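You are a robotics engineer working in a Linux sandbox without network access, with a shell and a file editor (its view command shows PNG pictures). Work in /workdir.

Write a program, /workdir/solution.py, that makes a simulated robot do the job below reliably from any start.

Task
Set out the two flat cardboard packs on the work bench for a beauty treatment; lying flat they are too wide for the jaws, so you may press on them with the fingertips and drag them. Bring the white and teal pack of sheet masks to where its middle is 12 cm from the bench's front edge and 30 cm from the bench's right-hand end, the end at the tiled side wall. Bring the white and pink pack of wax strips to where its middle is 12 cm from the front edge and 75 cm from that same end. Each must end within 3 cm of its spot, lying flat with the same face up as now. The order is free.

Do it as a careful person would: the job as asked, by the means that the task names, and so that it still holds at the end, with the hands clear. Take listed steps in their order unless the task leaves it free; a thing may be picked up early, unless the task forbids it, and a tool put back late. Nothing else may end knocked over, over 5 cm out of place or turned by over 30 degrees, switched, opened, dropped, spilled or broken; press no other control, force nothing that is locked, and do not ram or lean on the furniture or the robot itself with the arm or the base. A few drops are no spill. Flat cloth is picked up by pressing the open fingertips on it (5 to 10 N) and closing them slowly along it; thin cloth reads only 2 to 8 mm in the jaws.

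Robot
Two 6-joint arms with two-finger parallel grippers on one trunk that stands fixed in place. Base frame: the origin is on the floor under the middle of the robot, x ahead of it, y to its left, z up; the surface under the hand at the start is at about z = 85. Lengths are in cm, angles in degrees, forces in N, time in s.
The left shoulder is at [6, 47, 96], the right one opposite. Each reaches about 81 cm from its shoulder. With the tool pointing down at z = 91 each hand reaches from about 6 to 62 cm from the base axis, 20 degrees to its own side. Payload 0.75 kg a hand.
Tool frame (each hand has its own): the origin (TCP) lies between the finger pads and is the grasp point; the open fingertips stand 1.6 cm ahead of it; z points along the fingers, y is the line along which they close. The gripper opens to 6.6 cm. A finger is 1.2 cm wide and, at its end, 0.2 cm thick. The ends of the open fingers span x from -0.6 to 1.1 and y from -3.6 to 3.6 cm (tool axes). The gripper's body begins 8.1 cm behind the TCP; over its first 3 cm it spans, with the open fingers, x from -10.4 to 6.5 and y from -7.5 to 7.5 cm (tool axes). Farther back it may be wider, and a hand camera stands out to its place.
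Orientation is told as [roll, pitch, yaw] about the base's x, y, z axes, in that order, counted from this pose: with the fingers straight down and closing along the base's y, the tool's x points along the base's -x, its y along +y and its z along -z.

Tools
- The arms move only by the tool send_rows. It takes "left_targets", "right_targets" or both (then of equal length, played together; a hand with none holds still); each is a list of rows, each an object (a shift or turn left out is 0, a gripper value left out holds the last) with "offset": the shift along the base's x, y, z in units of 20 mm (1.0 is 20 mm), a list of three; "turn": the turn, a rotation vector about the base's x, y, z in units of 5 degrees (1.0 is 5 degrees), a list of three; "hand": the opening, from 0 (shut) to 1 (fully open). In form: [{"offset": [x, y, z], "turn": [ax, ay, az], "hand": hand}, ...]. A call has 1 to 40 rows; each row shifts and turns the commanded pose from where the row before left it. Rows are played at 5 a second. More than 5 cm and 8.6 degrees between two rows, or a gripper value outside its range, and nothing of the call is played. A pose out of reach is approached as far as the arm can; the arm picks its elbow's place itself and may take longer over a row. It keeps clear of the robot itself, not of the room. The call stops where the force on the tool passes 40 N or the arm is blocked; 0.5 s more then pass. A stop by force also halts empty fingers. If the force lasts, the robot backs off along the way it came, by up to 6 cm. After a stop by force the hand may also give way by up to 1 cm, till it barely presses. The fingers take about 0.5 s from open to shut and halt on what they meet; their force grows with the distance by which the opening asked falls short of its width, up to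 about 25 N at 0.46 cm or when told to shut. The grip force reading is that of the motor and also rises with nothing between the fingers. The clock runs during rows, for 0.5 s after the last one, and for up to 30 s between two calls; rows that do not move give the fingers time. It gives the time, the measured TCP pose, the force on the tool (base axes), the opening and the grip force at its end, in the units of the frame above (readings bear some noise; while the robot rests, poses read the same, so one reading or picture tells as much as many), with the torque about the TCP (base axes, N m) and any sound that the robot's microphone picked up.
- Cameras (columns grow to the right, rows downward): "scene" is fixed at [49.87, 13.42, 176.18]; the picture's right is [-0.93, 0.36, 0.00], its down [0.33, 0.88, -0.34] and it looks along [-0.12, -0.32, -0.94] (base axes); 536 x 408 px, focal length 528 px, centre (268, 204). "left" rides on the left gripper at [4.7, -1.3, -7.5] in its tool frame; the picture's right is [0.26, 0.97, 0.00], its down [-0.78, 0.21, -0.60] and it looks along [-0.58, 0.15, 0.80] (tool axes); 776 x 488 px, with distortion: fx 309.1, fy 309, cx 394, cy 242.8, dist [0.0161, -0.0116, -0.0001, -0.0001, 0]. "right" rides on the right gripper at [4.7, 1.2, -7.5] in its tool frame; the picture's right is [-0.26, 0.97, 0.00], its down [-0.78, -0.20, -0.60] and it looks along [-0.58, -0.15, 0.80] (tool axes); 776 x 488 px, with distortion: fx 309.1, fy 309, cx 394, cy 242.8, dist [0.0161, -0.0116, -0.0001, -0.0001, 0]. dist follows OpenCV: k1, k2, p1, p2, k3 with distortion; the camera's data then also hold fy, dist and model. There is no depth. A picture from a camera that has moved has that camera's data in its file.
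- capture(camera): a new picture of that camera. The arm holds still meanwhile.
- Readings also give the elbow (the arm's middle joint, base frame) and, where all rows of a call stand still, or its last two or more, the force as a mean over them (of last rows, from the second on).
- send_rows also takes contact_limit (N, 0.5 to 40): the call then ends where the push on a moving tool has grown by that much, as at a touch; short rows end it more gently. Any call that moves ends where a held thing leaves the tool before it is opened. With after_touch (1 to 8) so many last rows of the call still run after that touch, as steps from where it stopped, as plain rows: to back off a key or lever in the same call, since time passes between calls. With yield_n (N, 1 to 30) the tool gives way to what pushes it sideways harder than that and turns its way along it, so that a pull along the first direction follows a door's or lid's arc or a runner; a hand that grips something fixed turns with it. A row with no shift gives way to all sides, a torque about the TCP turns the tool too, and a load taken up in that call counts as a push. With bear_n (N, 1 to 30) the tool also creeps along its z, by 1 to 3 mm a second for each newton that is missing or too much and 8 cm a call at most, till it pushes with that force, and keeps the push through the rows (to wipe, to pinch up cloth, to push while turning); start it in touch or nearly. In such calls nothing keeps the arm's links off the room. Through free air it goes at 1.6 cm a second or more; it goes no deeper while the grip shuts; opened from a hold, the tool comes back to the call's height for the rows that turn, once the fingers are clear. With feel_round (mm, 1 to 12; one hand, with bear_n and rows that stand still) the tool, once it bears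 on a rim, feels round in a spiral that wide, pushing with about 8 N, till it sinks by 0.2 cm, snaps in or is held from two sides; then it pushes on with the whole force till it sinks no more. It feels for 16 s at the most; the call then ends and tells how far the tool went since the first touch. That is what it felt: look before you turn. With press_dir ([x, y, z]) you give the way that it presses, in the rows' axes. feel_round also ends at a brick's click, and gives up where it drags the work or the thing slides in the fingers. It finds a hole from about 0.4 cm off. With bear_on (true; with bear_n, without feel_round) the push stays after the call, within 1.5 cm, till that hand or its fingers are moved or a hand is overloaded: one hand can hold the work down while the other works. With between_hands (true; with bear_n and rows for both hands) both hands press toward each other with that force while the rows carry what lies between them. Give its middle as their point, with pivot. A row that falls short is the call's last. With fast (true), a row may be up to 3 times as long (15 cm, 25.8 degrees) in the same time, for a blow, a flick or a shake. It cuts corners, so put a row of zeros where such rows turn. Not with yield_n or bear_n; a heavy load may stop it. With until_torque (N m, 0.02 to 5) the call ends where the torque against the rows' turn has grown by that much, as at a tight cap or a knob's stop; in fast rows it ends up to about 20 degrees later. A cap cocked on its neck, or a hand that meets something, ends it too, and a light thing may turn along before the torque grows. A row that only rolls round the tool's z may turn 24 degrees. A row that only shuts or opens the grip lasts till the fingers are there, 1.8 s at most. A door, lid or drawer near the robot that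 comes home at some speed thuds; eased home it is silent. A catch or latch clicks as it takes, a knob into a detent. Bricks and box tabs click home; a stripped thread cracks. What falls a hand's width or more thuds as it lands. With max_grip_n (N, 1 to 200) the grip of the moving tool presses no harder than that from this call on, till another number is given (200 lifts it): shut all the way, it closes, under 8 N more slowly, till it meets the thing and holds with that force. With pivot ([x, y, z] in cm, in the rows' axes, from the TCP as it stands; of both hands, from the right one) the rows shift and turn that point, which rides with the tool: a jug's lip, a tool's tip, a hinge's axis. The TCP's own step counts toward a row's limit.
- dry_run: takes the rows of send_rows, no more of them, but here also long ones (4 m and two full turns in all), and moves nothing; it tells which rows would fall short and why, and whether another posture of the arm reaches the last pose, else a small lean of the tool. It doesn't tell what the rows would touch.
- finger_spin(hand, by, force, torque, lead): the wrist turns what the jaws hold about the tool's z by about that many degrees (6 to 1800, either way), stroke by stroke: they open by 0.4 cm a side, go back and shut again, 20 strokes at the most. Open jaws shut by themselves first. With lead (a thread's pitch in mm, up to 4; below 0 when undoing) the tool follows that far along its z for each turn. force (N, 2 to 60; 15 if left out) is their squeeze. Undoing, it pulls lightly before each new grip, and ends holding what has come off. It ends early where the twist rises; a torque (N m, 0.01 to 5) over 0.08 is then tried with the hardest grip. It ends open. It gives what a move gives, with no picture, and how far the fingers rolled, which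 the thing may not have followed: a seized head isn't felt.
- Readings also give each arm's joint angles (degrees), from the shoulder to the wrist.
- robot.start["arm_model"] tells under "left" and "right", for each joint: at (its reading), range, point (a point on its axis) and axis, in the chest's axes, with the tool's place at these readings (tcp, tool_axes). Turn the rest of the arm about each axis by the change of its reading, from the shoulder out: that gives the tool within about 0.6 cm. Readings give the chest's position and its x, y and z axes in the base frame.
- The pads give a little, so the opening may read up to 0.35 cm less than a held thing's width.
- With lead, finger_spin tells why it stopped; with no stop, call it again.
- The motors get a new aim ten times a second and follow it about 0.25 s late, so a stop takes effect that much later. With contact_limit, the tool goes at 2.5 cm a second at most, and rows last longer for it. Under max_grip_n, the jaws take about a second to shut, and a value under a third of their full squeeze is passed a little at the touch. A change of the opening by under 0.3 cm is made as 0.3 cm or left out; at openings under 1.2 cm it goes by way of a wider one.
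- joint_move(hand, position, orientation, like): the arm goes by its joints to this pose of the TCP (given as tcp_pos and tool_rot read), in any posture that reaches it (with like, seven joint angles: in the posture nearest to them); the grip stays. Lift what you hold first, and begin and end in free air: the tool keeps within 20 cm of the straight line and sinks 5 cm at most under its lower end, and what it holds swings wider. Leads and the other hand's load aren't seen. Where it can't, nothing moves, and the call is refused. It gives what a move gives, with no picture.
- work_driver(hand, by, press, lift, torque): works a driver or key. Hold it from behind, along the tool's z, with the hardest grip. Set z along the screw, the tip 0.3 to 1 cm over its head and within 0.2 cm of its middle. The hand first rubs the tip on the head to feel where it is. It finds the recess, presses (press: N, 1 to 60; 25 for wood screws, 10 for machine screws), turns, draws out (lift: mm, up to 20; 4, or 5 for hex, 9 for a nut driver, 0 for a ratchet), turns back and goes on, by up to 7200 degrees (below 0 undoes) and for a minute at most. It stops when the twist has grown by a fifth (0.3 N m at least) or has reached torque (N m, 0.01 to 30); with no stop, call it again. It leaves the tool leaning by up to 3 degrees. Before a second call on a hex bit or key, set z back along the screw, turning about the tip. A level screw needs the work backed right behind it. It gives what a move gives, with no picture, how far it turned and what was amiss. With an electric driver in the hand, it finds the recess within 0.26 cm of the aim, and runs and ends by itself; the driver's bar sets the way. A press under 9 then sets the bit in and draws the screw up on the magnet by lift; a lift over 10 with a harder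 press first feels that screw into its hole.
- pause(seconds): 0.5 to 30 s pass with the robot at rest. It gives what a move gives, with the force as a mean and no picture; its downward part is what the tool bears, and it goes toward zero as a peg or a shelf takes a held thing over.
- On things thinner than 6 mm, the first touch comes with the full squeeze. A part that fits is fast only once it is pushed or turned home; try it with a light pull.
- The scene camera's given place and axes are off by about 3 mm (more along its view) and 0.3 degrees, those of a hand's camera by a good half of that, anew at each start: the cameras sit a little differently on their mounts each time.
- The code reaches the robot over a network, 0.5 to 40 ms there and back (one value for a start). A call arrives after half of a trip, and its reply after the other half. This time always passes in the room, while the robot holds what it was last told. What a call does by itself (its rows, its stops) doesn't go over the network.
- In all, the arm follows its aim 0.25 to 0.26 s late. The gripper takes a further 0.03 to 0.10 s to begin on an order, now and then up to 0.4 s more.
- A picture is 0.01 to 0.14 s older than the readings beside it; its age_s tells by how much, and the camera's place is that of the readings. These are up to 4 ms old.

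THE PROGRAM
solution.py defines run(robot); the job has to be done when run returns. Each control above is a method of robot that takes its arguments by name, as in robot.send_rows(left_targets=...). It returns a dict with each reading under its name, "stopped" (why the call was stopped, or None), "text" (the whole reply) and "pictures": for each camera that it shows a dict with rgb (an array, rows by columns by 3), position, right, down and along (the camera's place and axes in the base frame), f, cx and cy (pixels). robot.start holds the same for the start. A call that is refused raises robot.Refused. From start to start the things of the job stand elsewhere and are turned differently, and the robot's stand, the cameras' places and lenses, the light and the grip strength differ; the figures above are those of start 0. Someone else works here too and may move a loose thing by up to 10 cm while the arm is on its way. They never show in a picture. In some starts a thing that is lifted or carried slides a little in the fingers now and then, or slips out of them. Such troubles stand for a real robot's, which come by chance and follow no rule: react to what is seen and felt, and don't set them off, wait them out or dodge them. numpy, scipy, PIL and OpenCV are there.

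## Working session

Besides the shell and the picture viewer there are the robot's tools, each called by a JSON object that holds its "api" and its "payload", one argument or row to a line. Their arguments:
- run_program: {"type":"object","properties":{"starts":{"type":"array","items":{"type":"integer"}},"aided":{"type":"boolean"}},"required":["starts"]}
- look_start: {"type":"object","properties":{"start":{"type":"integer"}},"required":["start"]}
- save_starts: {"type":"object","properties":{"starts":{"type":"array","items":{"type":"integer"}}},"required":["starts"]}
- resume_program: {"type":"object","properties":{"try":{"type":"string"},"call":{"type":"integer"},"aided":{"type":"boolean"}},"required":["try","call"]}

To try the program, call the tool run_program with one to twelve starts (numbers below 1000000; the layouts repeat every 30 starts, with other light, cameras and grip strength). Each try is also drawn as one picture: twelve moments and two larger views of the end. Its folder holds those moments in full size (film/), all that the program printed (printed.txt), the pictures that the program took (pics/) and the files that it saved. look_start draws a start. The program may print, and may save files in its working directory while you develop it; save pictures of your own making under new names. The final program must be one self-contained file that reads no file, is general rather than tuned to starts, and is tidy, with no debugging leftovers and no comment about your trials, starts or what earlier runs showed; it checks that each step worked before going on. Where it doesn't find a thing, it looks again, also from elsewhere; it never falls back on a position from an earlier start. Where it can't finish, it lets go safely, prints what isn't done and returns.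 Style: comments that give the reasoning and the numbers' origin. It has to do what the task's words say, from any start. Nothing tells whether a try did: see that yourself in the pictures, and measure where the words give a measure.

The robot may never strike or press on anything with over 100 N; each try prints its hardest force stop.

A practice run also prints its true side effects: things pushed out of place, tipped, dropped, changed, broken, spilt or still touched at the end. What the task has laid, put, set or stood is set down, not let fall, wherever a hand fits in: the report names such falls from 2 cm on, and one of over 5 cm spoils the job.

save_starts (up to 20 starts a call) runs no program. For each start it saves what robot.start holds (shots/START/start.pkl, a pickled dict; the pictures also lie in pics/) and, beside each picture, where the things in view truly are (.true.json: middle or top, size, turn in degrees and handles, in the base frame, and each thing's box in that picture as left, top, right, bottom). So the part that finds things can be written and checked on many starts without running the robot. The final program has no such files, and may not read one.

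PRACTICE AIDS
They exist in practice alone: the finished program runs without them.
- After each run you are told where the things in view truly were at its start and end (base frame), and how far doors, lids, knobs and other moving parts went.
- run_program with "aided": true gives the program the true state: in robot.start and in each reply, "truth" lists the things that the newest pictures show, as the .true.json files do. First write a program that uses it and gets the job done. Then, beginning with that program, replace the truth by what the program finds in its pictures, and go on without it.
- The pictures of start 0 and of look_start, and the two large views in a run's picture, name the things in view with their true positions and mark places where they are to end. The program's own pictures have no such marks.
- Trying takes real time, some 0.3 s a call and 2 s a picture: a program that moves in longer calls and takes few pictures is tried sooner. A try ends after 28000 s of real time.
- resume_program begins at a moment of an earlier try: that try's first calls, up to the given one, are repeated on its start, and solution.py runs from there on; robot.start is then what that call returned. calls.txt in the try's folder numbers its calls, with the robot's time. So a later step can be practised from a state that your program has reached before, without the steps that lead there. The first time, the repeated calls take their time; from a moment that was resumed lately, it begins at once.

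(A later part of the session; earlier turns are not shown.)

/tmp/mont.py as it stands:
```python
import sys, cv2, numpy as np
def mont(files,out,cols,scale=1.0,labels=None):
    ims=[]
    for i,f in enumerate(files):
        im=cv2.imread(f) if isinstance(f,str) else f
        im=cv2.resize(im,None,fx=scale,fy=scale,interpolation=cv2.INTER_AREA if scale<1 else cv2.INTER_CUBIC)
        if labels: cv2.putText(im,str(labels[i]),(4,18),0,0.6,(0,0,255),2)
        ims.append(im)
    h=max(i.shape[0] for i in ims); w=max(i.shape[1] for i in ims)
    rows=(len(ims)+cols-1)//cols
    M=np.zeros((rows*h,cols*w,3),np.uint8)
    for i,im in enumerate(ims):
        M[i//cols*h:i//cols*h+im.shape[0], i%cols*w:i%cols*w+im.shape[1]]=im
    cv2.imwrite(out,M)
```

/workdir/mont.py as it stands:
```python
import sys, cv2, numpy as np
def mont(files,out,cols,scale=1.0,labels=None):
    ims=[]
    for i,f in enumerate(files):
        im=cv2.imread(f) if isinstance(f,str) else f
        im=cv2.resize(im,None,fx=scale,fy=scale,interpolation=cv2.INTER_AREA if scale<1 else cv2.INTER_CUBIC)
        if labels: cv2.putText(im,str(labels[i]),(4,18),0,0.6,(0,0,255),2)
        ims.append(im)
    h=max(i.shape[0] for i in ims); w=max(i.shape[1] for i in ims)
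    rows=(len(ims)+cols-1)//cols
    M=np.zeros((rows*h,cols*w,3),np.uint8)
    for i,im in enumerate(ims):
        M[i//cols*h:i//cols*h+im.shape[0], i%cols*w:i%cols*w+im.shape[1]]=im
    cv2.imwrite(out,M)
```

```bash
cd /workdir; ls runs/003_start0 runs/003_start0/*/; head -70 runs/003_start0/printed.txt
```

```text
runs/003_start0:
calls.txt
film
film.png
pics
printed.txt
solution.py

runs/003_start0/film/:
00_0s.png
01_4s.png
02_9s.png
03_11s.png
04_12s.png
05_15s.png
06_17s.png
07_24s.png
08_25s.png
09_28s.png
10_30s.png
11_31s.png

runs/003_start0/pics/:
000_left.json
000_left.png
000_right.json
000_right.png
000_scene.json
000_scene.png
001_scene.json
001_scene.png
004_scene.json
004_scene.png
013_right.json
013_right.png
014_scene.json
014_scene.png
016_scene.json
016_scene.png
018_scene.json
018_scene.png
020_scene.json
020_scene.png
022_scene.json
022_scene.png
024_scene.json
024_scene.png
027_scene.json
027_scene.png
033_left.json
033_left.png
034_scene.json
034_scene.png
036_scene.json
036_scene.png
038_scene.json
038_scene.png
040_scene.json
040_scene.png
042_scene.json
042_scene.png
044_scene.json
044_scene.png
<class 'list'> [{'name': 'sheet masks box', 'centre': [48.9, -17.9, 86.7], 'size': [11.0, 15.0, 3.5], 'yaw': -90.0, 'tilt': 0, 'foot_top_z': [85.0, 88.5]}, {'name': 'wax strips box', 'centre': [47.4, -2.0, 86.5], 'size': [9.0, 16.0, 3.0], 'yaw': -90.0, 'tilt': 0, 'foot_top_z': [85.0, 88.0]}, {'name': 'make-up brus
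    sheet masks box [48.9, -17.9, 86.7] -90.0 0
    wax strips box [47.4, -2.0, 86.5] -90.0 0
over 2.8 [48.82, -17.96, 97.93] [0.4, 0.3, 34.2] F [-22.2, -15.0, -7.0] [34.0, 34.4, 0.0, 54.6, 0.4, 91.3, -0.2] None []
over2 3.7 [48.94, -17.92, 93.54] [0.4, -0.3, 34.1] F [3.9, 3.6, 6.6] [34.0, 34.7, 0.0, 62.5, 0.4, 82.5, -0.2] None []
time: 3.7
left_tcp_pos: [28.91, 2.46, 105.78]
left_tool_rot: [0.8, 0.4, -0.1]
left_force: [4.4, -8.8, 5.5]
left_torque: [0.2, 0.08, 0.02]
left_grip_width: 6.59
left_finger_force: 0.0
left_joint angles: [62.8, 33.4, 0.0, 41.2, 0.0, 106.3, 62.7]
left_elbow: [15.79, 27.91, 117.79]
right_tcp_pos: [48.94, -17.92, 93.54]
right_tool_rot: [0.4, -0.3, 34.1]
right_force: [3.9, 3.6, 6.6]
right_torque: [-0.19, 0.32, -0.02]
right_grip_width: 3.29
right_finger_force: 0.1
right_joint angles: [34.0, 34.7, 0.0, 62.5, 0.4, 82.5, -0.2]
right_elbow: [24.21, -34.7, 117.31]
right joints allow a turn about the tool's z of: [170.0, -170.0]
chest position: [-0.01, 0.0, 96.01]
chest axes: [[1.0, 0.0, 0.0], [0.0, 1.0, 0.0], [0.0, 0.0, 1.0]]
    sheet masks box [48.9, -17.9, 86.7] -90.0 0
    wax strips box [47.4, -2.0, 86.5] -90.0 0
down 4.5 [48.93, -17.95, 93.06] [0.4, -0.4, 34.1] F [4.4, 2.7, 6.6] [34.0, 34.8, 0.0, 63.3, 0.4, 81.5, -0.2] None []
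down 5.2 [48.93, -17.95, 92.53] [0.4, -0.4, 34.1] F [5.1, 2.4, 6.7] [34.0, 35.0, 0.0, 64.0, 0.4, 80.7, -0.2] None []
down 6.0 [48.9, -17.98, 92.11] [0.4, -0.4, 34.1] F [4.5, 3.1, 6.9] [33.9, 35.1, 0.0, 64.7, 0.4, 79.9, -0.2] None []
down 6.7 [48.9, -17.98, 91.62] [0.4, -0.4, 34.1] F [5.0, 3.4, 7.5] [33.9, 35.2, 0.0, 65.3, 0.4, 79.1, -0.2] None []
down 7.4 [48.9, -17.98, 91.1] [0.4, -0.4, 34.1] F [4.0, 4.1, 6.3] [33.9, 35.4, 0.0, 66.0, 0.4, 78.2, -0.2] None []
down 8.2 [48.81, -18.03, 90.53] [0.4, -0.4, 34.0] F [3.9, 3.1, 6.3] [33.9, 35.4, 0.0, 67.1, 0.4, 77.1, -0.2] None []
down 8.9 [48.74, -18.13, 90.09] [0.3, -0.4, 34.0] F [3.7, 2.9, 11.0] [33.9, 35.5, 0.0, 67.9, 0.4, 76.3, -0.2] None []
    sheet masks box [48.9, -17.9, 86.7] -90.0 0
    wax strips box [47.4, -2.0, 86.5] -90.0 0
drag 10.5 [47.04, -21.31, 90.07] [0.4, -1.2, 34.7] F [19.1, 15.5, 10.7] [31.9, 28.5, 0.0, 79.9, 0.4, 70.5, -3.0] None []
    sheet masks box [47.2, -21.0, 86.7] -89.0 0
    wax strips box [47.4, -2.0, 86.5] -90.0 0
drag 12.1 [45.13, -25.11, 90.07] [0.3, -1.2, 34.7] F [17.9, 13.2, 10.8] [29.0, 22.0, 0.0, 90.6, 0.5, 66.3, -5.9] None []
    sheet masks box [45.3, -24.8, 86.7] -90.0 0
    wax strips box [47.4, -2.0, 86.5] -90.0 0
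drag 13.6 [43.28, -28.9, 90.07] [0.4, -1.3, 34.6] F [14.9, 12.1, 11.7] [25.6, 16.1, 0.0, 99.9, 0.6, 62.9, -9.3] None []
    sheet masks box [43.5, -28.5, 86.7] -90.0 0
    wax strips box [47.4, -2.0, 86.5] -90.0 0
drag 15.2 [41.39, -32.71, 90.08] [0.4, -1.3, 34.7] F [16.0, 10.6, 11.0] [21.6, 10.6, 0.0, 107.9, 0.7, 60.3, -13.4] None []
    sheet masks box [41.6, -32.3, 86.7] -90.0 0
    wax strips box [47.4, -2.0, 86.5] -90.0 0
time: 15.2
left_tcp_pos: [28.9, 2.45, 105.72]
left_tool_rot: [0.8, 0.4, -0.1]
left_force: [1.4, -3.5, 1.0]
left_torque: [0.12, 0.0, -0.05]
left_grip_width: 6.59
left_finger_force: 0.0
left_joint angles: [62.8, 33.4, 0.0, 41.3, 0.0, 106.3, 62.7]
left_elbow: [15.79, 27.91, 117.79]
right_tcp_pos: [41.39, -32.71, 90.08]
right_tool_rot: [0.4, -1.3, 34.7]
right_force: [16.0, 10.6, 11.0]
right_torque: [-0.33, 0.25, 0.09]
right_grip_width: 3.27
right_finger_force: 0.1
right_joint angles: [21.6, 10.6, 0.0, 107.9, 0.7, 60.3, -13.4]
right_elbow: [16.6, -42.82, 124.4]
right joints allow a turn about the tool's z of: [180.0, -160.0]
chest position: [-0.02, 0.02, 96.01]
chest axes: [[1.0, 0.0, 0.0001], [0.0, 1.0, -0.0002], [-0.0001, 0.0002, 1.0]]
up 16.8 [40.84, -33.33, 98.4] [1.0, 1.6, 34.3] F [-0.1, 0.5, -9.2] [21.1, 5.6, 0.0, 97.7, 0.6, 78.5, -13.4] None []
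    sheet masks box [41.1, -32.8, 86.7] -90.0 0
```

View /workdir/runs/003_start0/film.png

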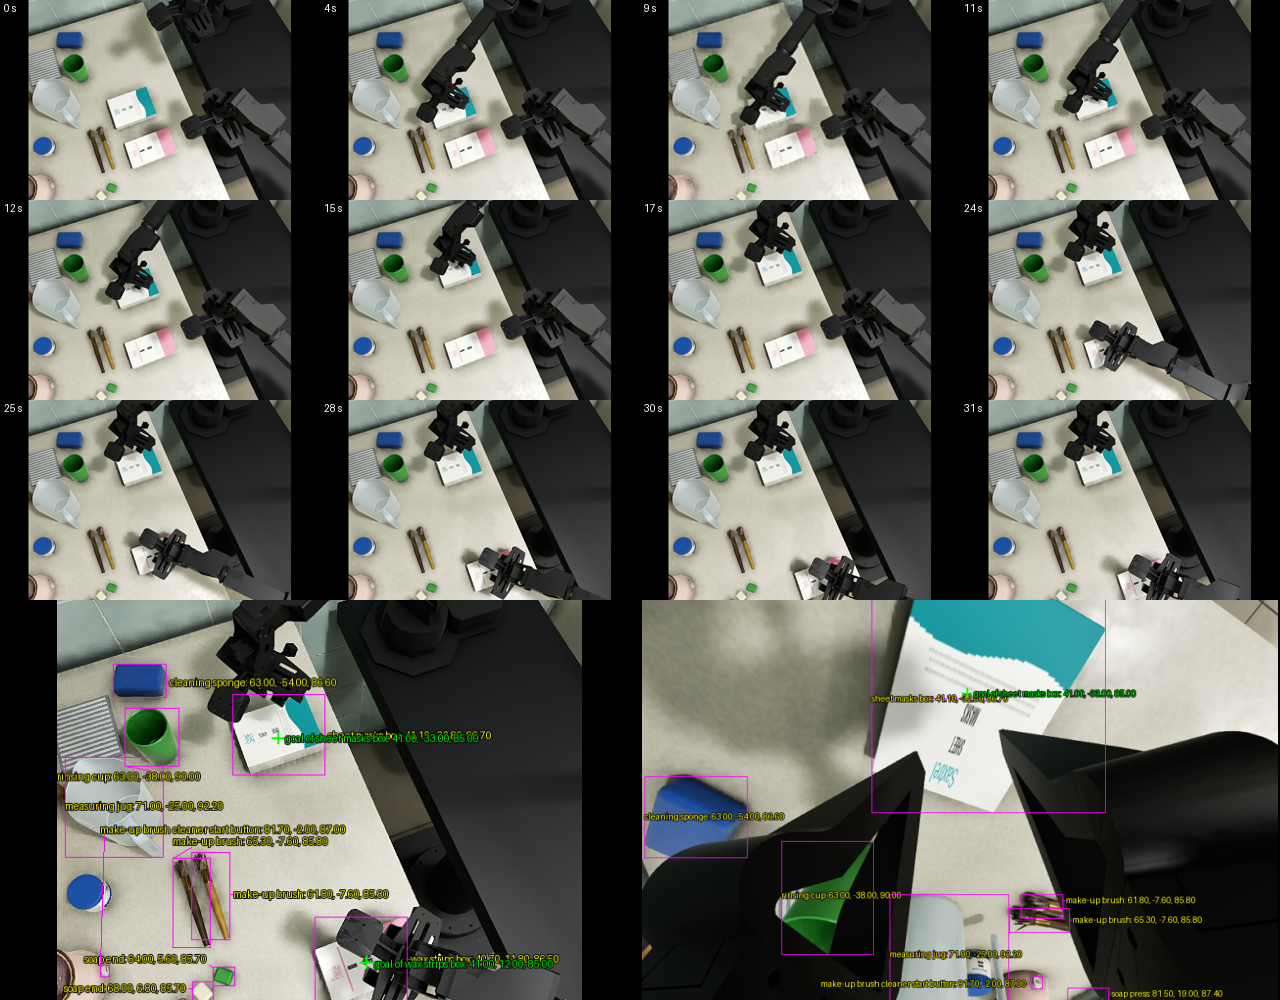

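```bash
cd /workdir; cat > devutil.py <<'E'
import json,pickle,numpy as np,cv2,glob,os
def start(i): return pickle.load(open(f'/workdir/shots/{i}/start.pkl','rb'))
def truth(i):
    T={}
    for c in ['scene','left','right']:
        for t in json.load(open(f'/workdir/shots/{i}/pics/000_{c}.true.json'))['things']: T.setdefault(t['name'],t)
    return T
def corner(i):
    i%=30
    x=34 if i in (1,4,5,7,10,11,13,15,17,24,28,29) else 29
    y=-68 if i in (7,18,24,26,29) else -63
    return np.array([x,y],float)
def proj(p,P):
    d=np.asarray(P,float)-p['position']; x=d@p['right']; y=d@p['down']; z=d@p['along']; x=x/z;y=y/z
    if 'dist' in p:
        k=p['dist']; r=x*x+y*y; s=1+k[0]*r+k[1]*r*r; x=x*s;y=y*s
    return np.stack([p['cx']+p['f']*x,p['cy']+p['f']*y],-1)
def ortho(p,z,x0,x1,y0,y1,res):
    X,Y=np.meshgrid(np.arange(x1,x0,-res),np.arange(y1,y0,-res),indexing='ij')
    uv=proj(p,np.stack([X,Y,np.full_like(X,z)],-1)).astype(np.float32)
    return cv2.remap(p['rgb'],uv[...,0],uv[...,1],cv2.INTER_CUBIC)
E
python3 -c "
from devutil import *
from mont import mont
ims=[]
for i in range(40):
    p=start(i)['pictures']['scene']; c=corner(i); out=[]
    for g,s in (((12,30),(7.5,5.5)),((12,75),(8,4.5))):
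        P=np.array([[c[0]+g[0]+a*s[0],c[1]+g[1]+b*s[1],88] for a in(-1,1) for b in (-1,1)])
        uv=proj(p,P); out.append(int(min(uv.min(),536-uv[:,0].max(),408-uv[:,1].max())))
    print(i,out,end='; ')
for i in [0,1,6,8,9,18,23,26]:
    p=start(i)['pictures']['scene']; T=truth(i)
    for n in ('sheet masks box','wax strips box'):
        t=T[n];c=t['centre']
        ims.append(ortho(p,t['foot_top_z'][1],c[0]-11,c[0]+11,c[1]-8,c[1]+8,0.07)[...,::-1].copy())
mont(ims,'/tmp/m0.png',8)
"
```

```text
0 [96, -7]; 1 [53, 93]; 2 [71, 50]; 3 [-7, 119]; 4 [98, -9]; 5 [2, 130]; 6 [61, 13]; 7 [75, 0]; 8 [131, 56]; 9 [85, 94]; 10 [47, 98]; 11 [86, 134]; 12 [74, 25]; 13 [75, 22]; 14 [81, 23]; 15 [1, 103]; 16 [99, 5]; 17 [65, 20]; 18 [81, -5]; 19 [40, 64]; 20 [64, 95]; 21 [96, 89]; 22 [52, 63]; 23 [45, 132]; 24 [65, -13]; 25 [36, 123]; 26 [75, 96]; 27 [62, 107]; 28 [85, 81]; 29 [117, 16]; 30 [67, 63]; 31 [41, 90]; 32 [103, -5]; 33 [-25, 108]; 34 [90, 90]; 35 [75, -4]; 36 [72, 57]; 37 [-20, 107]; 38 [-8, 132]; 39 [19, 91]; 
```

View /tmp/m0.png

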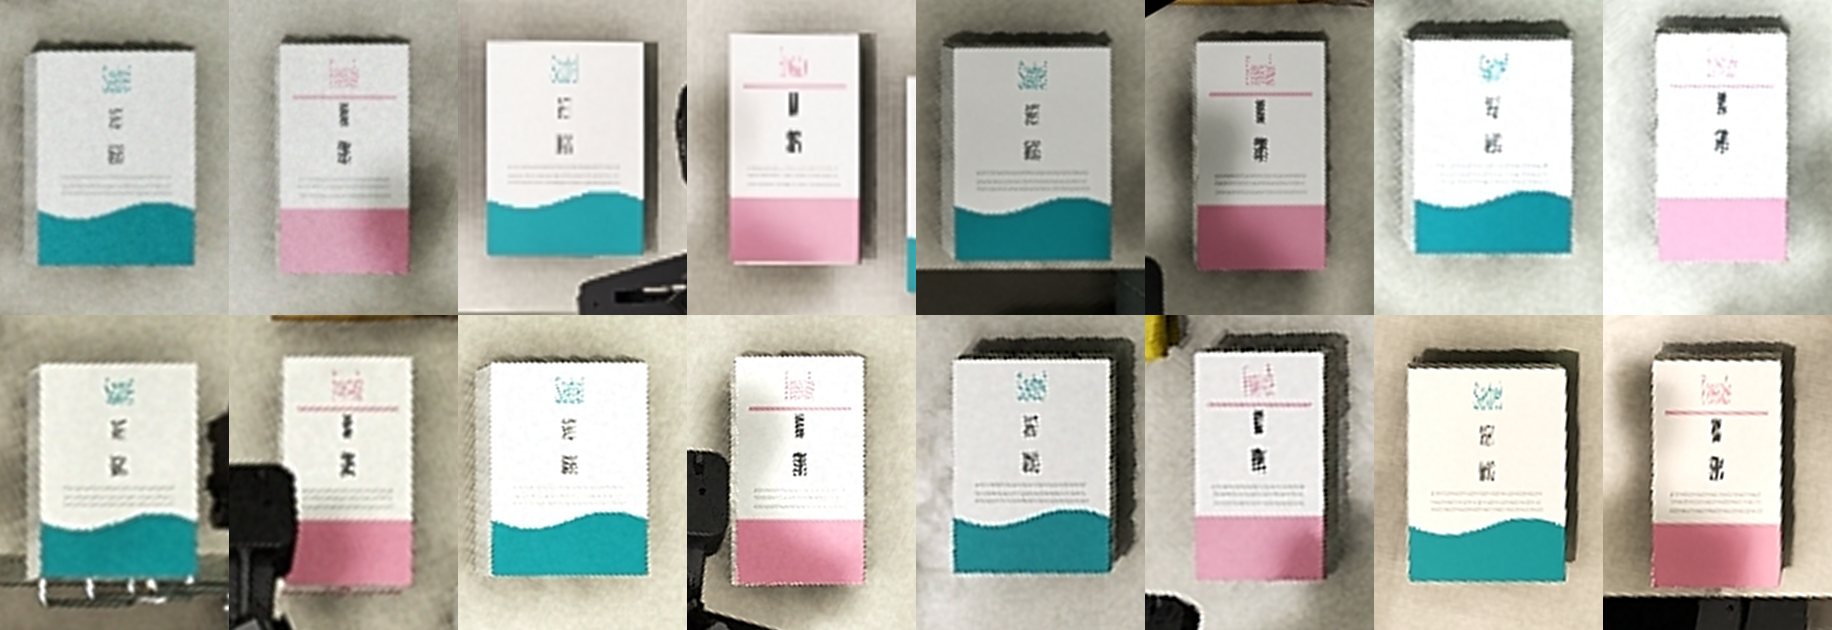

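```bash
cd /workdir; cat > solution.py <<'E'
import numpy as np, pickle
from scipy.spatial.transform import Rotation as Rot
R0=np.diag([-1.,1,-1])
SH={'left':np.array([6,47.]),'right':np.array([6,-47.])}
def run(robot):
    st={'r':robot.start}; LOG=[]
    def pose(h):
        r=st['r']; return np.array(r[h+'_tcp_pos']), Rot.from_euler('xyz',r[h+'_tool_rot'],degrees=True).as_matrix()@R0
    def show(h,tag):
        r=st['r']; print(tag,r['time'],r[h+'_tcp_pos'],r[h+'_tool_rot'],'F',r[h+'_force'],r[h+'_joint angles'],r['stopped'])
    def go(h,p,R,grip=None,step=3.,tag='',**kw):
        p0,Rc=pose(h); d=p-p0; w=Rot.from_matrix(R@Rc.T).as_rotvec(degrees=True)
        n=int(max(3,np.ceil(np.linalg.norm(d)/step),np.ceil(np.linalg.norm(w)/8)))
        row={'offset':list(d/n/2),'turn':list(w/n/5)}
        if grip is not None: row['hand']=grip
        st['r']=robot.send_rows(**{h+'_targets':[row]*n},**kw); show(h,tag)
    def cap(c,tag):
        r=robot.capture(camera=c); LOG.append((tag,c,dict(r)))
        return {t['name'][:3]:t for t in r['truth'] if 'box' in t['name']}
    def ori(yaw,lean): return Rot.from_euler('xyz',[0,-lean,yaw],degrees=True).as_matrix()@R0
    def yawof(h,xy):
        v=xy-SH[h]; return np.degrees(np.arctan2(v[1],v[0]))
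    go('left',np.array([28,45,112.]),ori(0,0),tag='park')
    go('right',np.array([24,-43,120.]),ori(0,0),tag='park')
    T=cap('scene','park'); cap('right','view0')
    go('right',np.array([24,-43,120.]),ori(0,0),grip=0,tag='park');cap('right','view0shut')
    go('right',np.array([26,-43,122.]),ori(0,18),grip=1,tag='park');cap('right','view18')
    cap('scene','park18')
    for h,k,lean in (('right','she',0),('left','wax',22)):
        t=T[k]; c=np.array(t['centre'][:2]); top=t['foot_top_z'][1]
        R=ori(yawof(h,c),lean); tcp=np.r_[c,top]-R[:,2]*1.6
        for dz,g in((14,1),(9,1),(5,1),(5,.5)):
            go(h,tcp+[0,0,dz],R,grip=g,tag='over'); cap(h,f'{k}{dz}_{g}')
        go(h,tcp+[0,0,14],R,tag='over')
        go(h,np.array([26,43*np.sign(SH[h][1]),116.]),ori(0,0),tag='park')
    pickle.dump(LOG,open('log.pkl','wb'))
E
```

```text
(no output)
```

{"api": "run_program", "payload": {
  "starts": [4,2],
  "aided": true
}}

```text
start 4: the program ran to its end; ended at 30 s after 29 calls; force stops 0; side effects: none; picture: runs/004_start4/film.png
truly, at the start (base frame, cm): sheet masks box middle [52.6, -23.9, 86.7], turned -90.0 degrees; wax strips box middle [54.1, -2.9, 86.5], turned -90.0 degrees; soap end middle [69.0, 5.6, 85.7], turned -40.0 degrees; make-up brush middle [66.8, -7.6, 85.8], turned -174.0 degrees; yellow glass cloth middle [67.0, 22.8, 86.1], its own corners [[61.1, 29.6, 85.3], [60.6, 28.6, 85.8], [59.1, 27.8, 86.0], [61.3, 29.6, 86.8]], 29% lying open; make-up brush middle [70.3, -7.6, 85.8], turned -174.0 degrees; soap end middle [73.0, 6.8, 85.7], turned -65.0 degrees; rinsing cup middle [68.0, -38.0, 90.0], turned -90.0 degrees
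truly, at the end (base frame, cm): sheet masks box middle [52.6, -23.9, 86.7], turned -90.0 degrees; wax strips box middle [54.1, -2.9, 86.5], turned -90.0 degrees
truly, parts that move: top far right bench drawer slides from 0 (shut) to 380 (open) mm: 0 at the start, 0 to 0 on the way, 0 at the end; water can tap turns from 0 (shut) to 90 (open) degrees: 0 at the start, 0 to 0 on the way, 0 at the end; make-up brush cleaner start button slides from 0 (shut) to 4 (open) mm: -0 at the start, -0 to -0 on the way, -0 at the end; battery tester test button slides from 0 (shut) to 4 (open) mm: -0 at the start, -0 to -0 on the way, -0 at the end
park 3.4 [28.3, 44.87, 112.61] [-0.8, 0.1, -0.1] F [11.7, -1.2, 7.1] [4.7, -24.1, 0.0, 101.1, 0.9, 103.1, 4.7] None
park 5.3 [24.37, -42.57, 119.92] [0.0, 0.8, 0.1] F [1.2, 0.8, -8.5] [13.3, -24.9, 0.0, 86.7, 0.3, 119.0, 13.3] None
park 6.4 [23.96, -43.22, 120.33] [0.4, -0.3, 0.0] F [8.9, 3.5, 12.1] [11.5, -26.2, 0.0, 86.8, 0.4, 119.1, 11.7] None
park 7.6 [25.86, -43.19, 121.9] [-0.1, -18.1, 0.3] F [7.5, 0.4, 12.1] [15.6, -32.3, 0.0, 89.2, -5.0, 105.5, 13.2] None
over 10.7 [52.33, -24.21, 104.07] [-0.1, -0.2, 25.7] F [-22.6, -11.8, -11.2] [26.2, 36.1, 0.0, 39.7, -0.1, 104.0, 0.4] None
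over 11.9 [52.71, -23.85, 97.66] [0.0, 1.5, 26.6] F [21.6, 10.6, 5.2] [26.4, 36.7, 0.0, 51.2, 0.0, 93.7, -0.3] None
over 13.0 [52.53, -23.8, 94.58] [0.2, 0.5, 26.6] F [25.8, 12.2, 2.1] [26.4, 35.5, 0.0, 59.1, 0.2, 86.0, -0.3] None
over 14.2 [52.48, -23.86, 94.82] [0.2, 0.1, 26.4] F [11.4, 6.4, -2.5] [26.4, 34.9, 0.0, 59.7, 0.2, 85.5, -0.1] None
over 15.5 [52.62, -23.91, 106.17] [0.0, -2.3, 26.3] F [-24.1, -11.1, -10.9] [26.4, 37.3, 0.0, 33.5, 0.0, 107.0, 0.0] None
park 18.4 [26.65, -42.75, 116.23] [-0.3, 0.1, 0.3] F [8.7, 3.2, 9.0] [11.8, -24.4, 0.0, 94.0, -0.3, 110.6, 11.4] None
over 22.3 [49.7, 5.13, 104.79] [-1.7, -19.3, -38.2] F [1.3, -0.1, 3.2] [43.8, 50.2, 0.0, 14.2, -0.2, 96.3, 5.2] None
over 23.1 [49.77, 4.99, 104.28] [-1.6, -19.1, -38.3] F [2.4, -1.6, 5.3] [43.9, 50.3, 0.0, 15.0, -0.2, 95.6, 5.2] None
over 24.1 [50.08, 4.16, 102.89] [-1.4, -19.4, -39.7] F [-9.5, 10.6, -2.9] [44.2, 51.5, 0.0, 15.6, -0.1, 93.5, 4.2] None
over 24.9 [50.3, 3.66, 102.41] [-1.5, -20.1, -40.0] F [0.4, -0.5, 3.8] [44.4, 52.6, 0.0, 14.4, 0.0, 92.8, 4.1] None
over 25.6 [50.29, 3.64, 102.38] [-1.5, -20.1, -40.0] F [0.3, 0.8, 4.2] [44.4, 52.6, 0.0, 14.4, 0.0, 92.8, 4.1] None
park 29.7 [26.39, 42.8, 116.15] [0.2, 0.0, -0.7] F [7.5, -3.4, 4.2] [11.8, -25.0, 0.0, 94.7, -0.2, 110.4, 11.0] None

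start 2: the program ran to its end; ended at 31 s after 29 calls; force stops 0; side effects: none; picture: runs/004_start2/film.png
truly, at the start (base frame, cm): sheet masks box middle [42.7, -21.3, 86.7], turned -90.0 degrees; work bench front top [42.8, 35.0, 85.0], turned -90.0 degrees; wax strips box middle [45.1, 0.4, 86.5], turned -90.0 degrees; soap end middle [64.0, 5.6, 85.7], turned -40.0 degrees; make-up brush middle [61.8, -7.6, 85.8], turned -174.0 degrees; yellow glass cloth middle [62.0, 22.8, 86.1], its own corners [[56.1, 29.6, 85.3], [55.6, 28.5, 85.8], [54.1, 27.7, 86.0], [56.3, 29.6, 86.8]], 29% lying open; make-up brush middle [65.3, -7.6, 85.8], turned -174.0 degrees; soap end middle [68.0, 6.8, 85.7], turned -65.0 degrees; soap end middle [72.0, 8.0, 85.7], turned -90.0 degrees
truly, at the end (base frame, cm): sheet masks box middle [42.7, -21.3, 86.7], turned -90.0 degrees; work bench front top [42.8, 35.0, 85.0], turned -90.0 degrees; wax strips box middle [45.1, 0.4, 86.5], turned -90.0 degrees
truly, parts that move: sunday lid turns from 0 (shut) to 110 (open) degrees: -0 at the start, -0 to -0 on the way, -0 at the end; top far right bench drawer slides from 0 (shut) to 380 (open) mm: 0 at the start, 0 to 0 on the way, 0 at the end; make-up brush cleaner start button slides from 0 (shut) to 4 (open) mm: -0 at the start, -0 to -0 on the way, -0 at the end
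park 3.6 [28.37, 44.85, 112.7] [-0.8, 0.1, 0.0] F [11.9, -1.5, 7.1] [4.8, -23.9, 0.0, 100.8, 0.8, 103.2, 5.0] None
park 5.7 [24.44, -42.8, 120.14] [0.4, 0.5, 0.1] F [5.8, 2.0, 2.0] [12.3, -24.9, 0.0, 86.3, 0.5, 119.1, 12.5] None
park 6.8 [23.98, -43.19, 120.27] [0.2, 0.0, -0.2] F [8.8, 0.1, 10.1] [11.7, -26.0, 0.0, 86.7, 0.2, 119.3, 12.0] None
park 7.9 [25.72, -43.13, 121.91] [0.1, -17.8, 0.0] F [6.5, 0.1, 12.2] [15.8, -32.3, 0.0, 89.2, -4.9, 105.9, 13.7] None
over 10.7 [42.33, -21.4, 103.93] [-0.2, -0.8, 34.5] F [-14.5, -10.2, -7.1] [35.2, 16.4, 0.0, 72.0, -0.2, 90.8, 0.7] None
over 11.9 [42.67, -21.15, 99.57] [0.1, -0.1, 35.7] F [1.5, 2.3, 6.2] [35.1, 18.1, 0.0, 77.8, 0.1, 84.0, -0.6] None
over 13.0 [42.68, -21.34, 95.1] [0.2, 0.1, 35.3] F [2.3, 1.9, 6.2] [34.9, 19.6, 0.0, 84.3, 0.2, 76.3, -0.5] None
over 14.1 [42.67, -21.38, 94.95] [0.2, 0.1, 34.7] F [0.9, 0.4, 4.8] [34.9, 19.6, 0.0, 84.6, 0.2, 75.9, 0.1] None
over 15.4 [42.92, -21.22, 102.23] [0.1, 1.8, 34.7] F [-1.0, -1.8, -7.1] [34.9, 19.6, 0.0, 70.5, 0.1, 91.7, 0.1] None
park 18.3 [26.17, -43.08, 117.27] [-0.6, -1.2, 0.5] F [3.7, 2.3, -4.3] [11.8, -25.4, 0.0, 92.7, -0.9, 111.7, 10.9] None
over 22.3 [44.44, 1.16, 103.12] [-0.5, -22.0, -49.6] F [-17.2, 22.3, -10.4] [49.9, 37.0, 0.0, 42.9, 0.3, 78.2, 0.2] None
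over 23.4 [44.67, 0.72, 98.53] [0.0, -22.0, -50.2] F [6.9, -7.6, 7.2] [50.1, 37.1, 0.0, 51.5, 0.1, 69.5, -0.2] None
over 24.6 [44.67, 0.75, 94.83] [0.1, -22.3, -50.4] F [3.2, -5.2, 6.1] [50.1, 37.1, 0.0, 58.6, 0.0, 62.0, -0.4] None
over 25.7 [44.65, 0.85, 94.56] [0.1, -22.0, -50.2] F [2.4, -4.2, 6.0] [50.1, 37.2, 0.0, 58.9, -0.1, 62.0, -0.1] None
over 26.8 [44.75, 0.78, 103.16] [0.1, -21.8, -50.1] F [-19.9, 22.4, -11.1] [50.1, 39.1, 0.0, 39.1, -0.1, 80.1, -0.1] None
park 30.5 [26.62, 42.82, 116.14] [0.0, -0.2, 0.3] F [8.7, -2.9, 6.4] [11.5, -24.8, 0.0, 94.5, 0.0, 110.1, 11.7] None
```

```bash
cd /workdir; python3 -c "
from devutil import *
from mont import mont
L=pickle.load(open('runs/004_start2/log.pkl','rb'))
ims=[r['pictures'][c]['rgb'][...,::-1].copy() for t,c,r in L]
mont(ims,'/tmp/m0.png',4,0.6,[t for t,c,r in L])
"
```

```text
(no output)
```

View /tmp/m0.png

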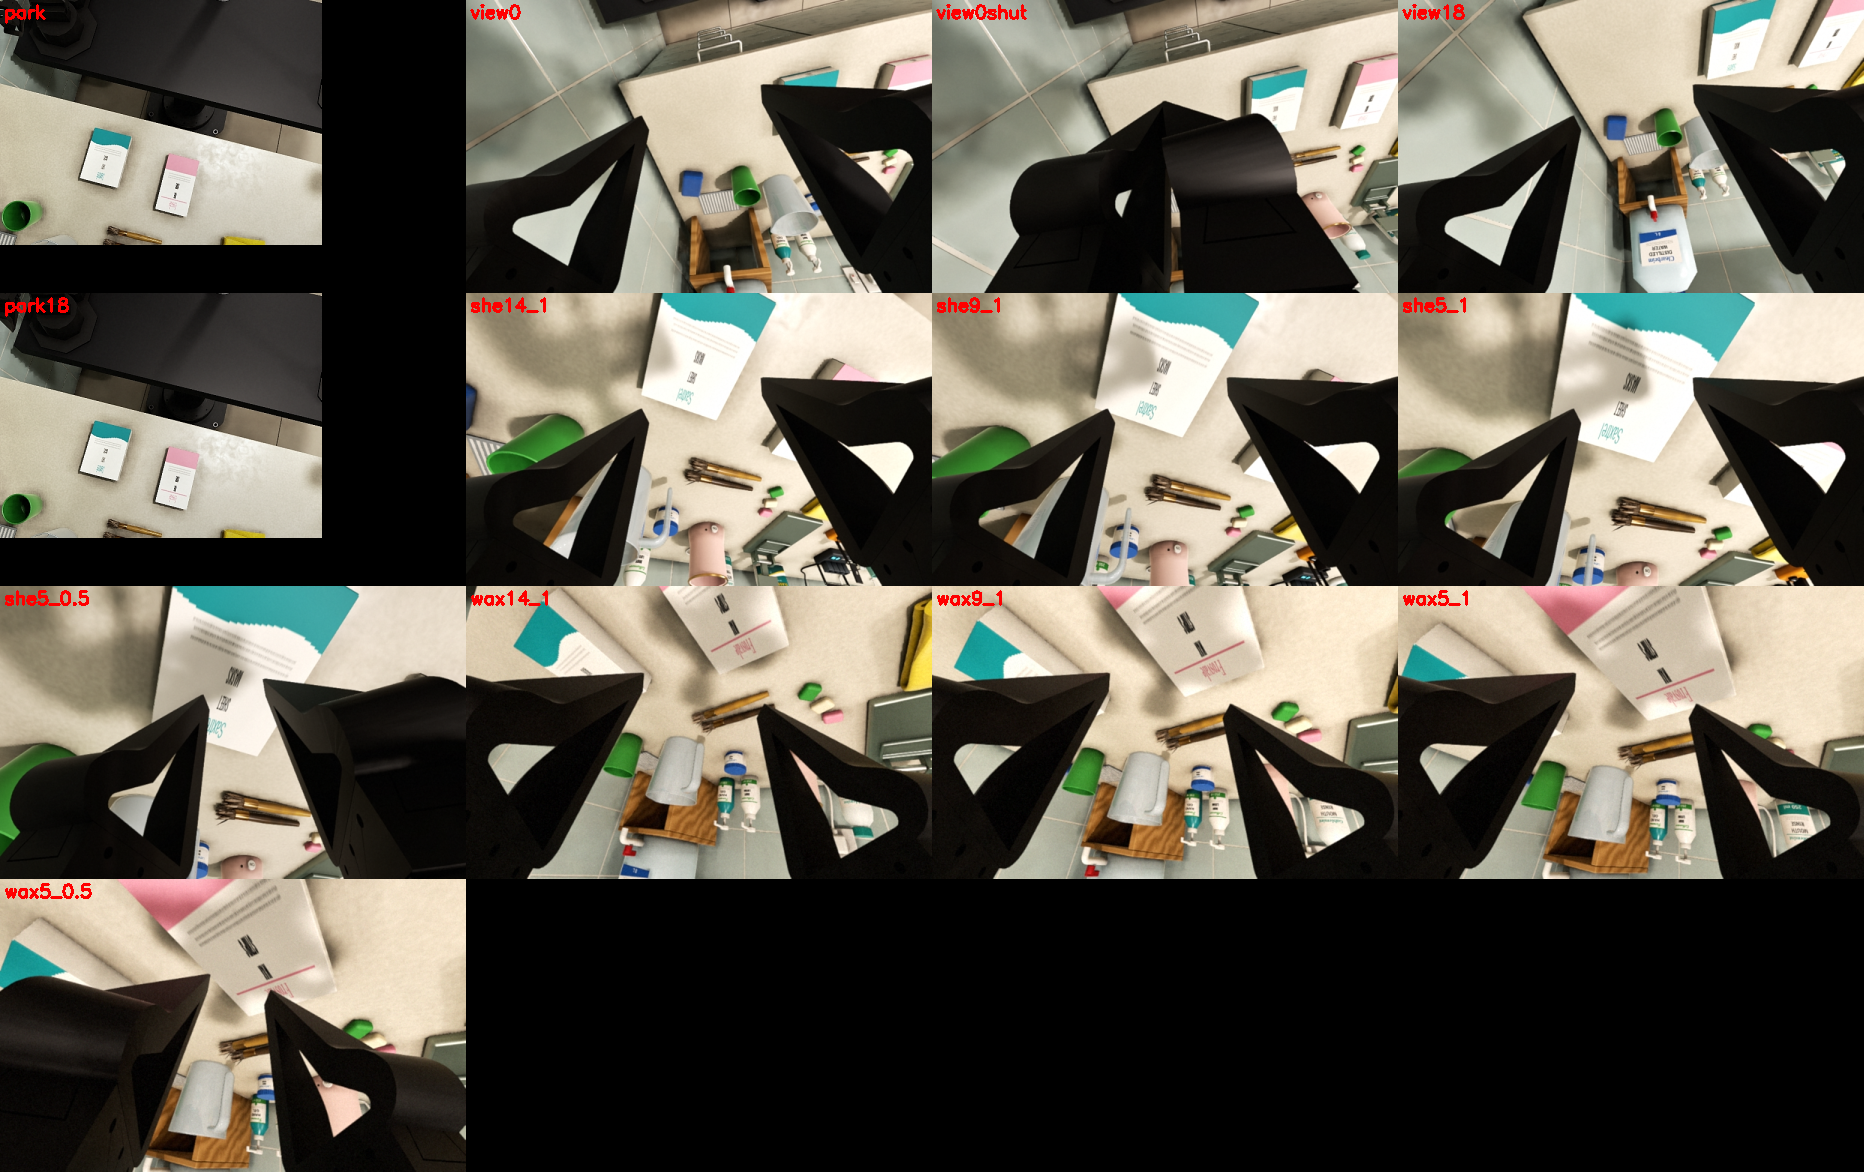

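```bash
cd /workdir; cat >> devutil.py <<'E'
def outline(t):
    a=np.radians(t['yaw']); u=np.array([np.cos(a),np.sin(a),0]); v=np.array([-np.sin(a),np.cos(a),0]); c=np.r_[t['centre'][:2],t['foot_top_z'][1]]
    return np.array([c+u*t['size'][0]/2*i+v*t['size'][1]/2*j for i,j in((1,1),(1,-1),(-1,-1),(-1,1),(1,1))])
def poly(im,p,P,col):
    for a,b in zip(P[:-1],P[1:]):
        Q=np.linspace(a,b,30); Q=Q[(Q-p['position'])@p['along']>2]
        if len(Q)<2: continue
        uv=proj(p,Q); uv=uv[(np.abs(uv-[388,244])<520).all(1)]
        if len(uv)>1: cv2.polylines(im,[(uv*16).astype(np.int32)],False,col,1,cv2.LINE_AA,4)
def overlay(p,things,c):
    im=p['rgb'][...,::-1].copy()
    for t in things:
        if t['name'] in('sheet masks box','wax strips box'): poly(im,p,outline(t),(0,0,255))
    poly(im,p,np.array([[c[0],40,85],[c[0],c[1],85],[70,c[1],85]]),(0,0,255))
    return im
E
python3 -c "
from devutil import *
from mont import mont
ims=[]
for i in (2,4):
  L=pickle.load(open(f'runs/004_start{i}/log.pkl','rb'))
  for k in (2,7,9 if i==4 else 11):
    t,c,r=L[k]; ims.append(overlay(r['pictures'][c],truth(i).values(),corner(i)))
for i in (0,5,13,17,21,26):
    ims.append(overlay(start(i)['pictures']['right'],truth(i).values(),corner(i)))
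mont(ims,'/tmp/m0.png',3,0.75)
"
```

```text
(no output)
```

View /tmp/m0.png

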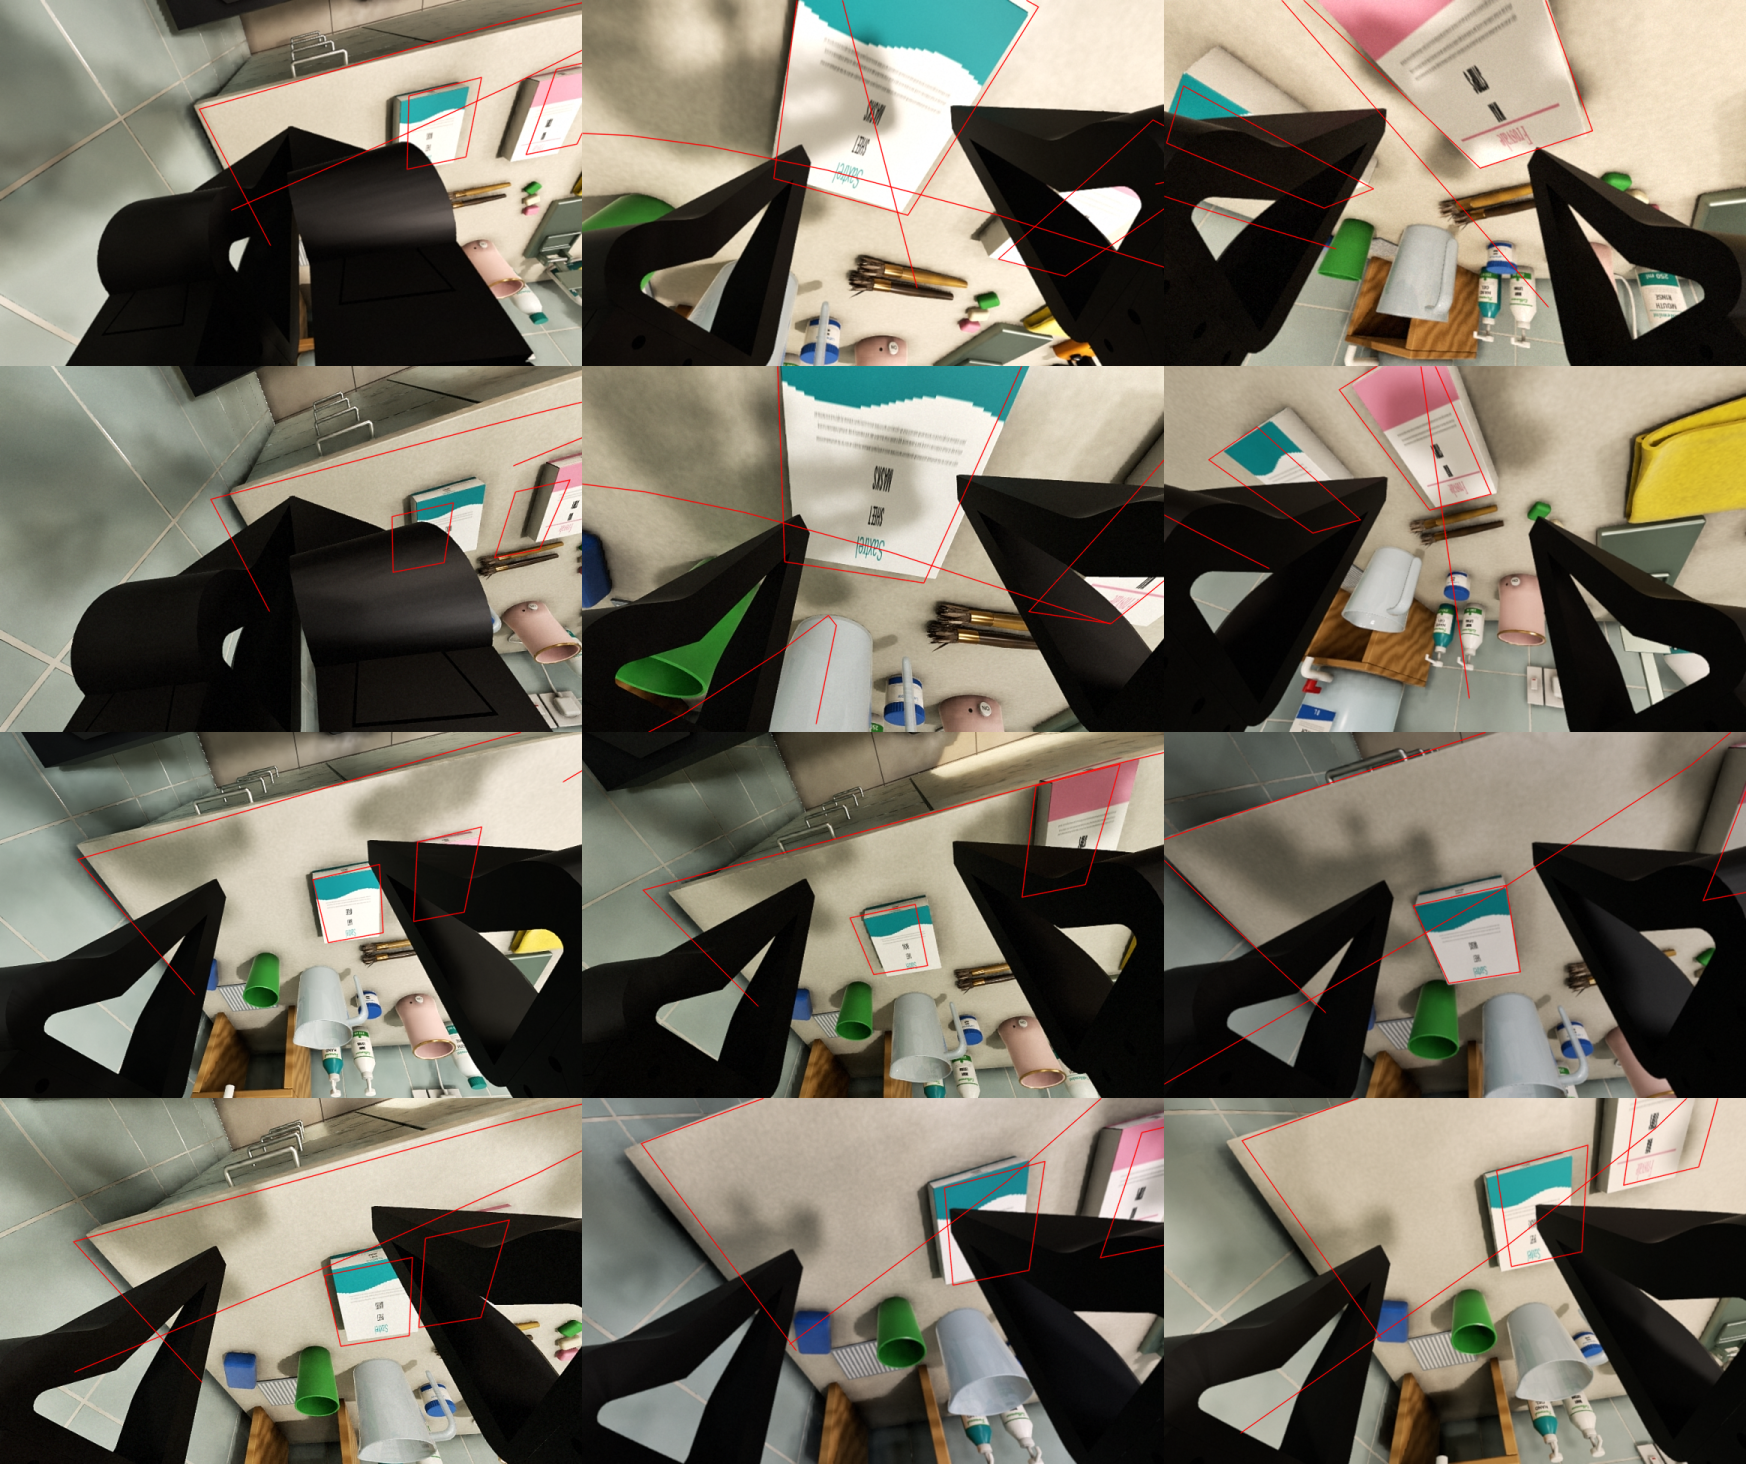

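```bash
cd /workdir; cat > /tmp/avg.py <<'E'
import sys; sys.path.insert(0,'/workdir')
from devutil import *
from mont import mont
res=0.05; outs=[]
for n in ('sheet masks box','wax strips box'):
    ims=[]
    for i in range(40):
        p=start(i)['pictures']['scene']; t=truth(i)[n]; c=t['centre']
        im=ortho(p,t['foot_top_z'][1],c[0]-10,c[0]+10,c[1]-8,c[1]+8,res)[:400,:320].astype(np.float32)
        if (im.max(2)[60:340,80:240]<45).mean()>0.01: continue
        im/=np.median(im[90:130,90:120].reshape(-1,3),0); ims.append(im)
    f=lambda im:(im[...,0]-im[...,1]).astype(np.float32)
    ref=ims[0]; sh=[];al=[]
    for im in ims:
        W=np.eye(2,3,dtype=np.float32)
        _,W=cv2.findTransformECC(f(ref),f(im),W,cv2.MOTION_TRANSLATION); sh.append(W[:,2].copy())
    sh=np.array(sh); print(n,len(ims),sh.std(0)*res); m=sh.mean(0)
    for im,s in zip(ims,sh):
        al.append(cv2.warpAffine(im,np.float32([[1,0,s[0]-m[0]],[0,1,s[1]-m[1]]]),(320,400),flags=cv2.WARP_INVERSE_MAP|cv2.INTER_LINEAR))
    A=np.clip(np.median(al,0)*240,0,255).astype(np.uint8)[...,::-1]
    A=cv2.resize(A,None,fx=2.5,fy=2.5,interpolation=cv2.INTER_CUBIC)
    for k in range(-9,10):
        y=int((10-k)*50); cv2.line(A,(0,y),(800,y),(0,200,255),1); cv2.putText(A,str(k),(2,y-2),0,0.5,(0,0,255),1)
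    for k in range(-7,8):
        x=int((8-k)*50); cv2.line(A,(x,0),(x,1000),(0,200,255),1); cv2.putText(A,str(k),(x+2,14),0,0.5,(0,0,255),1)
    outs.append(A)
mont(outs,'/tmp/m0.png',2)
E
python3 /tmp/avg.py
cat > solution.py <<'E'
import numpy as np, pickle
from scipy.spatial.transform import Rotation as Rot
R0=np.diag([-1.,1,-1])
SH={'left':np.array([6,47.,96]),'right':np.array([6,-47.,96])}
TIP=np.array([1.1,0,1.6])
def run(robot):
    st={'r':robot.start}; LOG=[]; TXT=[]
    def pose(h):
        r=st['r']; return np.array(r[h+'_tcp_pos']), Rot.from_euler('xyz',r[h+'_tool_rot'],degrees=True).as_matrix()@R0
    def show(h,tag,p=None):
        r=st['r']; TXT.append(f"{tag} {r['time']} {r[h+'_tcp_pos']} err {None if p is None else np.round(r[h+'_tcp_pos']-p,1)} tipz {(pose(h)[0]+pose(h)[1]@TIP)[2]:.2f} {r[h+'_tool_rot']} F {r[h+'_force']} elb {r[h+'_joint angles'][3]} {r['stopped']}")
    def go(h,p,R,grip=None,step=2.,tag='',**kw):
        p0,Rc=pose(h); d=p-p0; w=Rot.from_matrix(R@Rc.T).as_rotvec(degrees=True)
        n=int(min(38,2+max(1,np.ceil(np.linalg.norm(d)/step),np.ceil(np.linalg.norm(w)/5))))
        s=np.sin(np.pi*(np.arange(n)+.5)/n); s=np.r_[s/s.sum(),0,0]
        rows=[{'offset':list(d*k/2),'turn':list(w*k/5)} for k in s]
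        if grip is not None: rows[0]['hand']=grip
        st['r']=robot.send_rows(**{h+'_targets':rows},**kw); show(h,tag,p)
    def rel(h,d,n,tag='',**kw):
        st['r']=robot.send_rows(**{h+'_targets':[{'offset':list(np.array(d)/n/2)}]*n},**kw); show(h,tag)
    T={}
    def cap(c,tag):
        r=robot.capture(camera=c)
        T.update({t['name'][:3]:t for t in r['truth'] if t['name'] in('sheet masks box','wax strips box')})
        LOG.append((tag,c,r['pictures'][c],dict(T))); TXT.append('      '+tag+str([(t['centre'][:2],t['yaw']) for t in T.values()]))
        return r['truth']
    def ori(yaw,lean): return Rot.from_euler('xyz',[0,-lean,yaw],degrees=True).as_matrix()@R0
    def grip(h,pts):
        v=np.mean(pts,0)[:2]-SH[h][:2]; yaw=np.degrees(np.arctan2(v[1],v[0]))
        for lean in range(10,36,5):
            R=ori(yaw,lean); d=max(np.linalg.norm(p-R@TIP-20*R[:,2]-SH[h]) for p in pts)
            if d<54: return R
        return R if d<57.5 else None
    def park(h):
        go(h,np.array([24,-43,121.]) if h=='right' else np.array([26,45,114.]),ori(0,10),grip=0,tag='park')
    park('left');park('right')
    tr=cap('scene','park'); tr+=cap('right','view')
    b=[t for t in tr if t['name']=='make-up brush']
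    off=np.array([0,0.])
    if b: off=np.array([5*(max(t['centre'][0] for t in b)>66),b[0]['centre'][1]+7.6])
    for k,goal,h in (('she',[41,-33],'right'),('wax',[41,12],'left'),('wax',[41,12],'left')):
        goal=np.array(goal)+off
        t=T[k]; top=t['foot_top_z'][1]; c=np.r_[t['centre'][:2],top]; g=np.r_[goal,top]
        if np.linalg.norm(c-g)<3: continue
        R=grip(h,[c,g])
        if R is None:
            h='right'; g=np.r_[goal[0],0,top]; R=grip(h,[c,g])
        go(h,c-R@[-4,0,12.6],R,grip=1,tag='look'); cap(h,k+'_look')
        cap('scene',k+'_busy')
        c=np.r_[T[k]['centre'][:2],top]
        go(h,c-R@TIP+[0,0,3],R,grip=.5,tag='hover',step=1.5)
        go(h,c-R@TIP+[0,0,1],R,tag='hover',step=1)
        for i in range(2): rel(h,[0,0,0],4,tag='bear',bear_n=5,press_dir=[0,0,-1])
        cap(h,k+'_touch')
        d=g-c; m=int(np.ceil(np.linalg.norm(d)/8))
        for i in range(m): rel(h,d/m,8,tag='drag',bear_n=5,press_dir=[0,0,-1])
        cap(h,k+'_end')
        rel(h,[0,0,4],4,tag='up')
        go(h,g-R@[-4,0,12.6],R,grip=1,tag='look'); cap(h,k+'_look2')
        park(h); cap('scene','park')
    cap('right','view')
    pickle.dump(LOG,open('log.pkl','wb')); open('txt.txt','w').write('\n'.join(TXT))
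E
```

```text
sheet masks box 37 [0.31657508 0.35294724]
wax strips box 35 [0.32663715 0.35775527]
```

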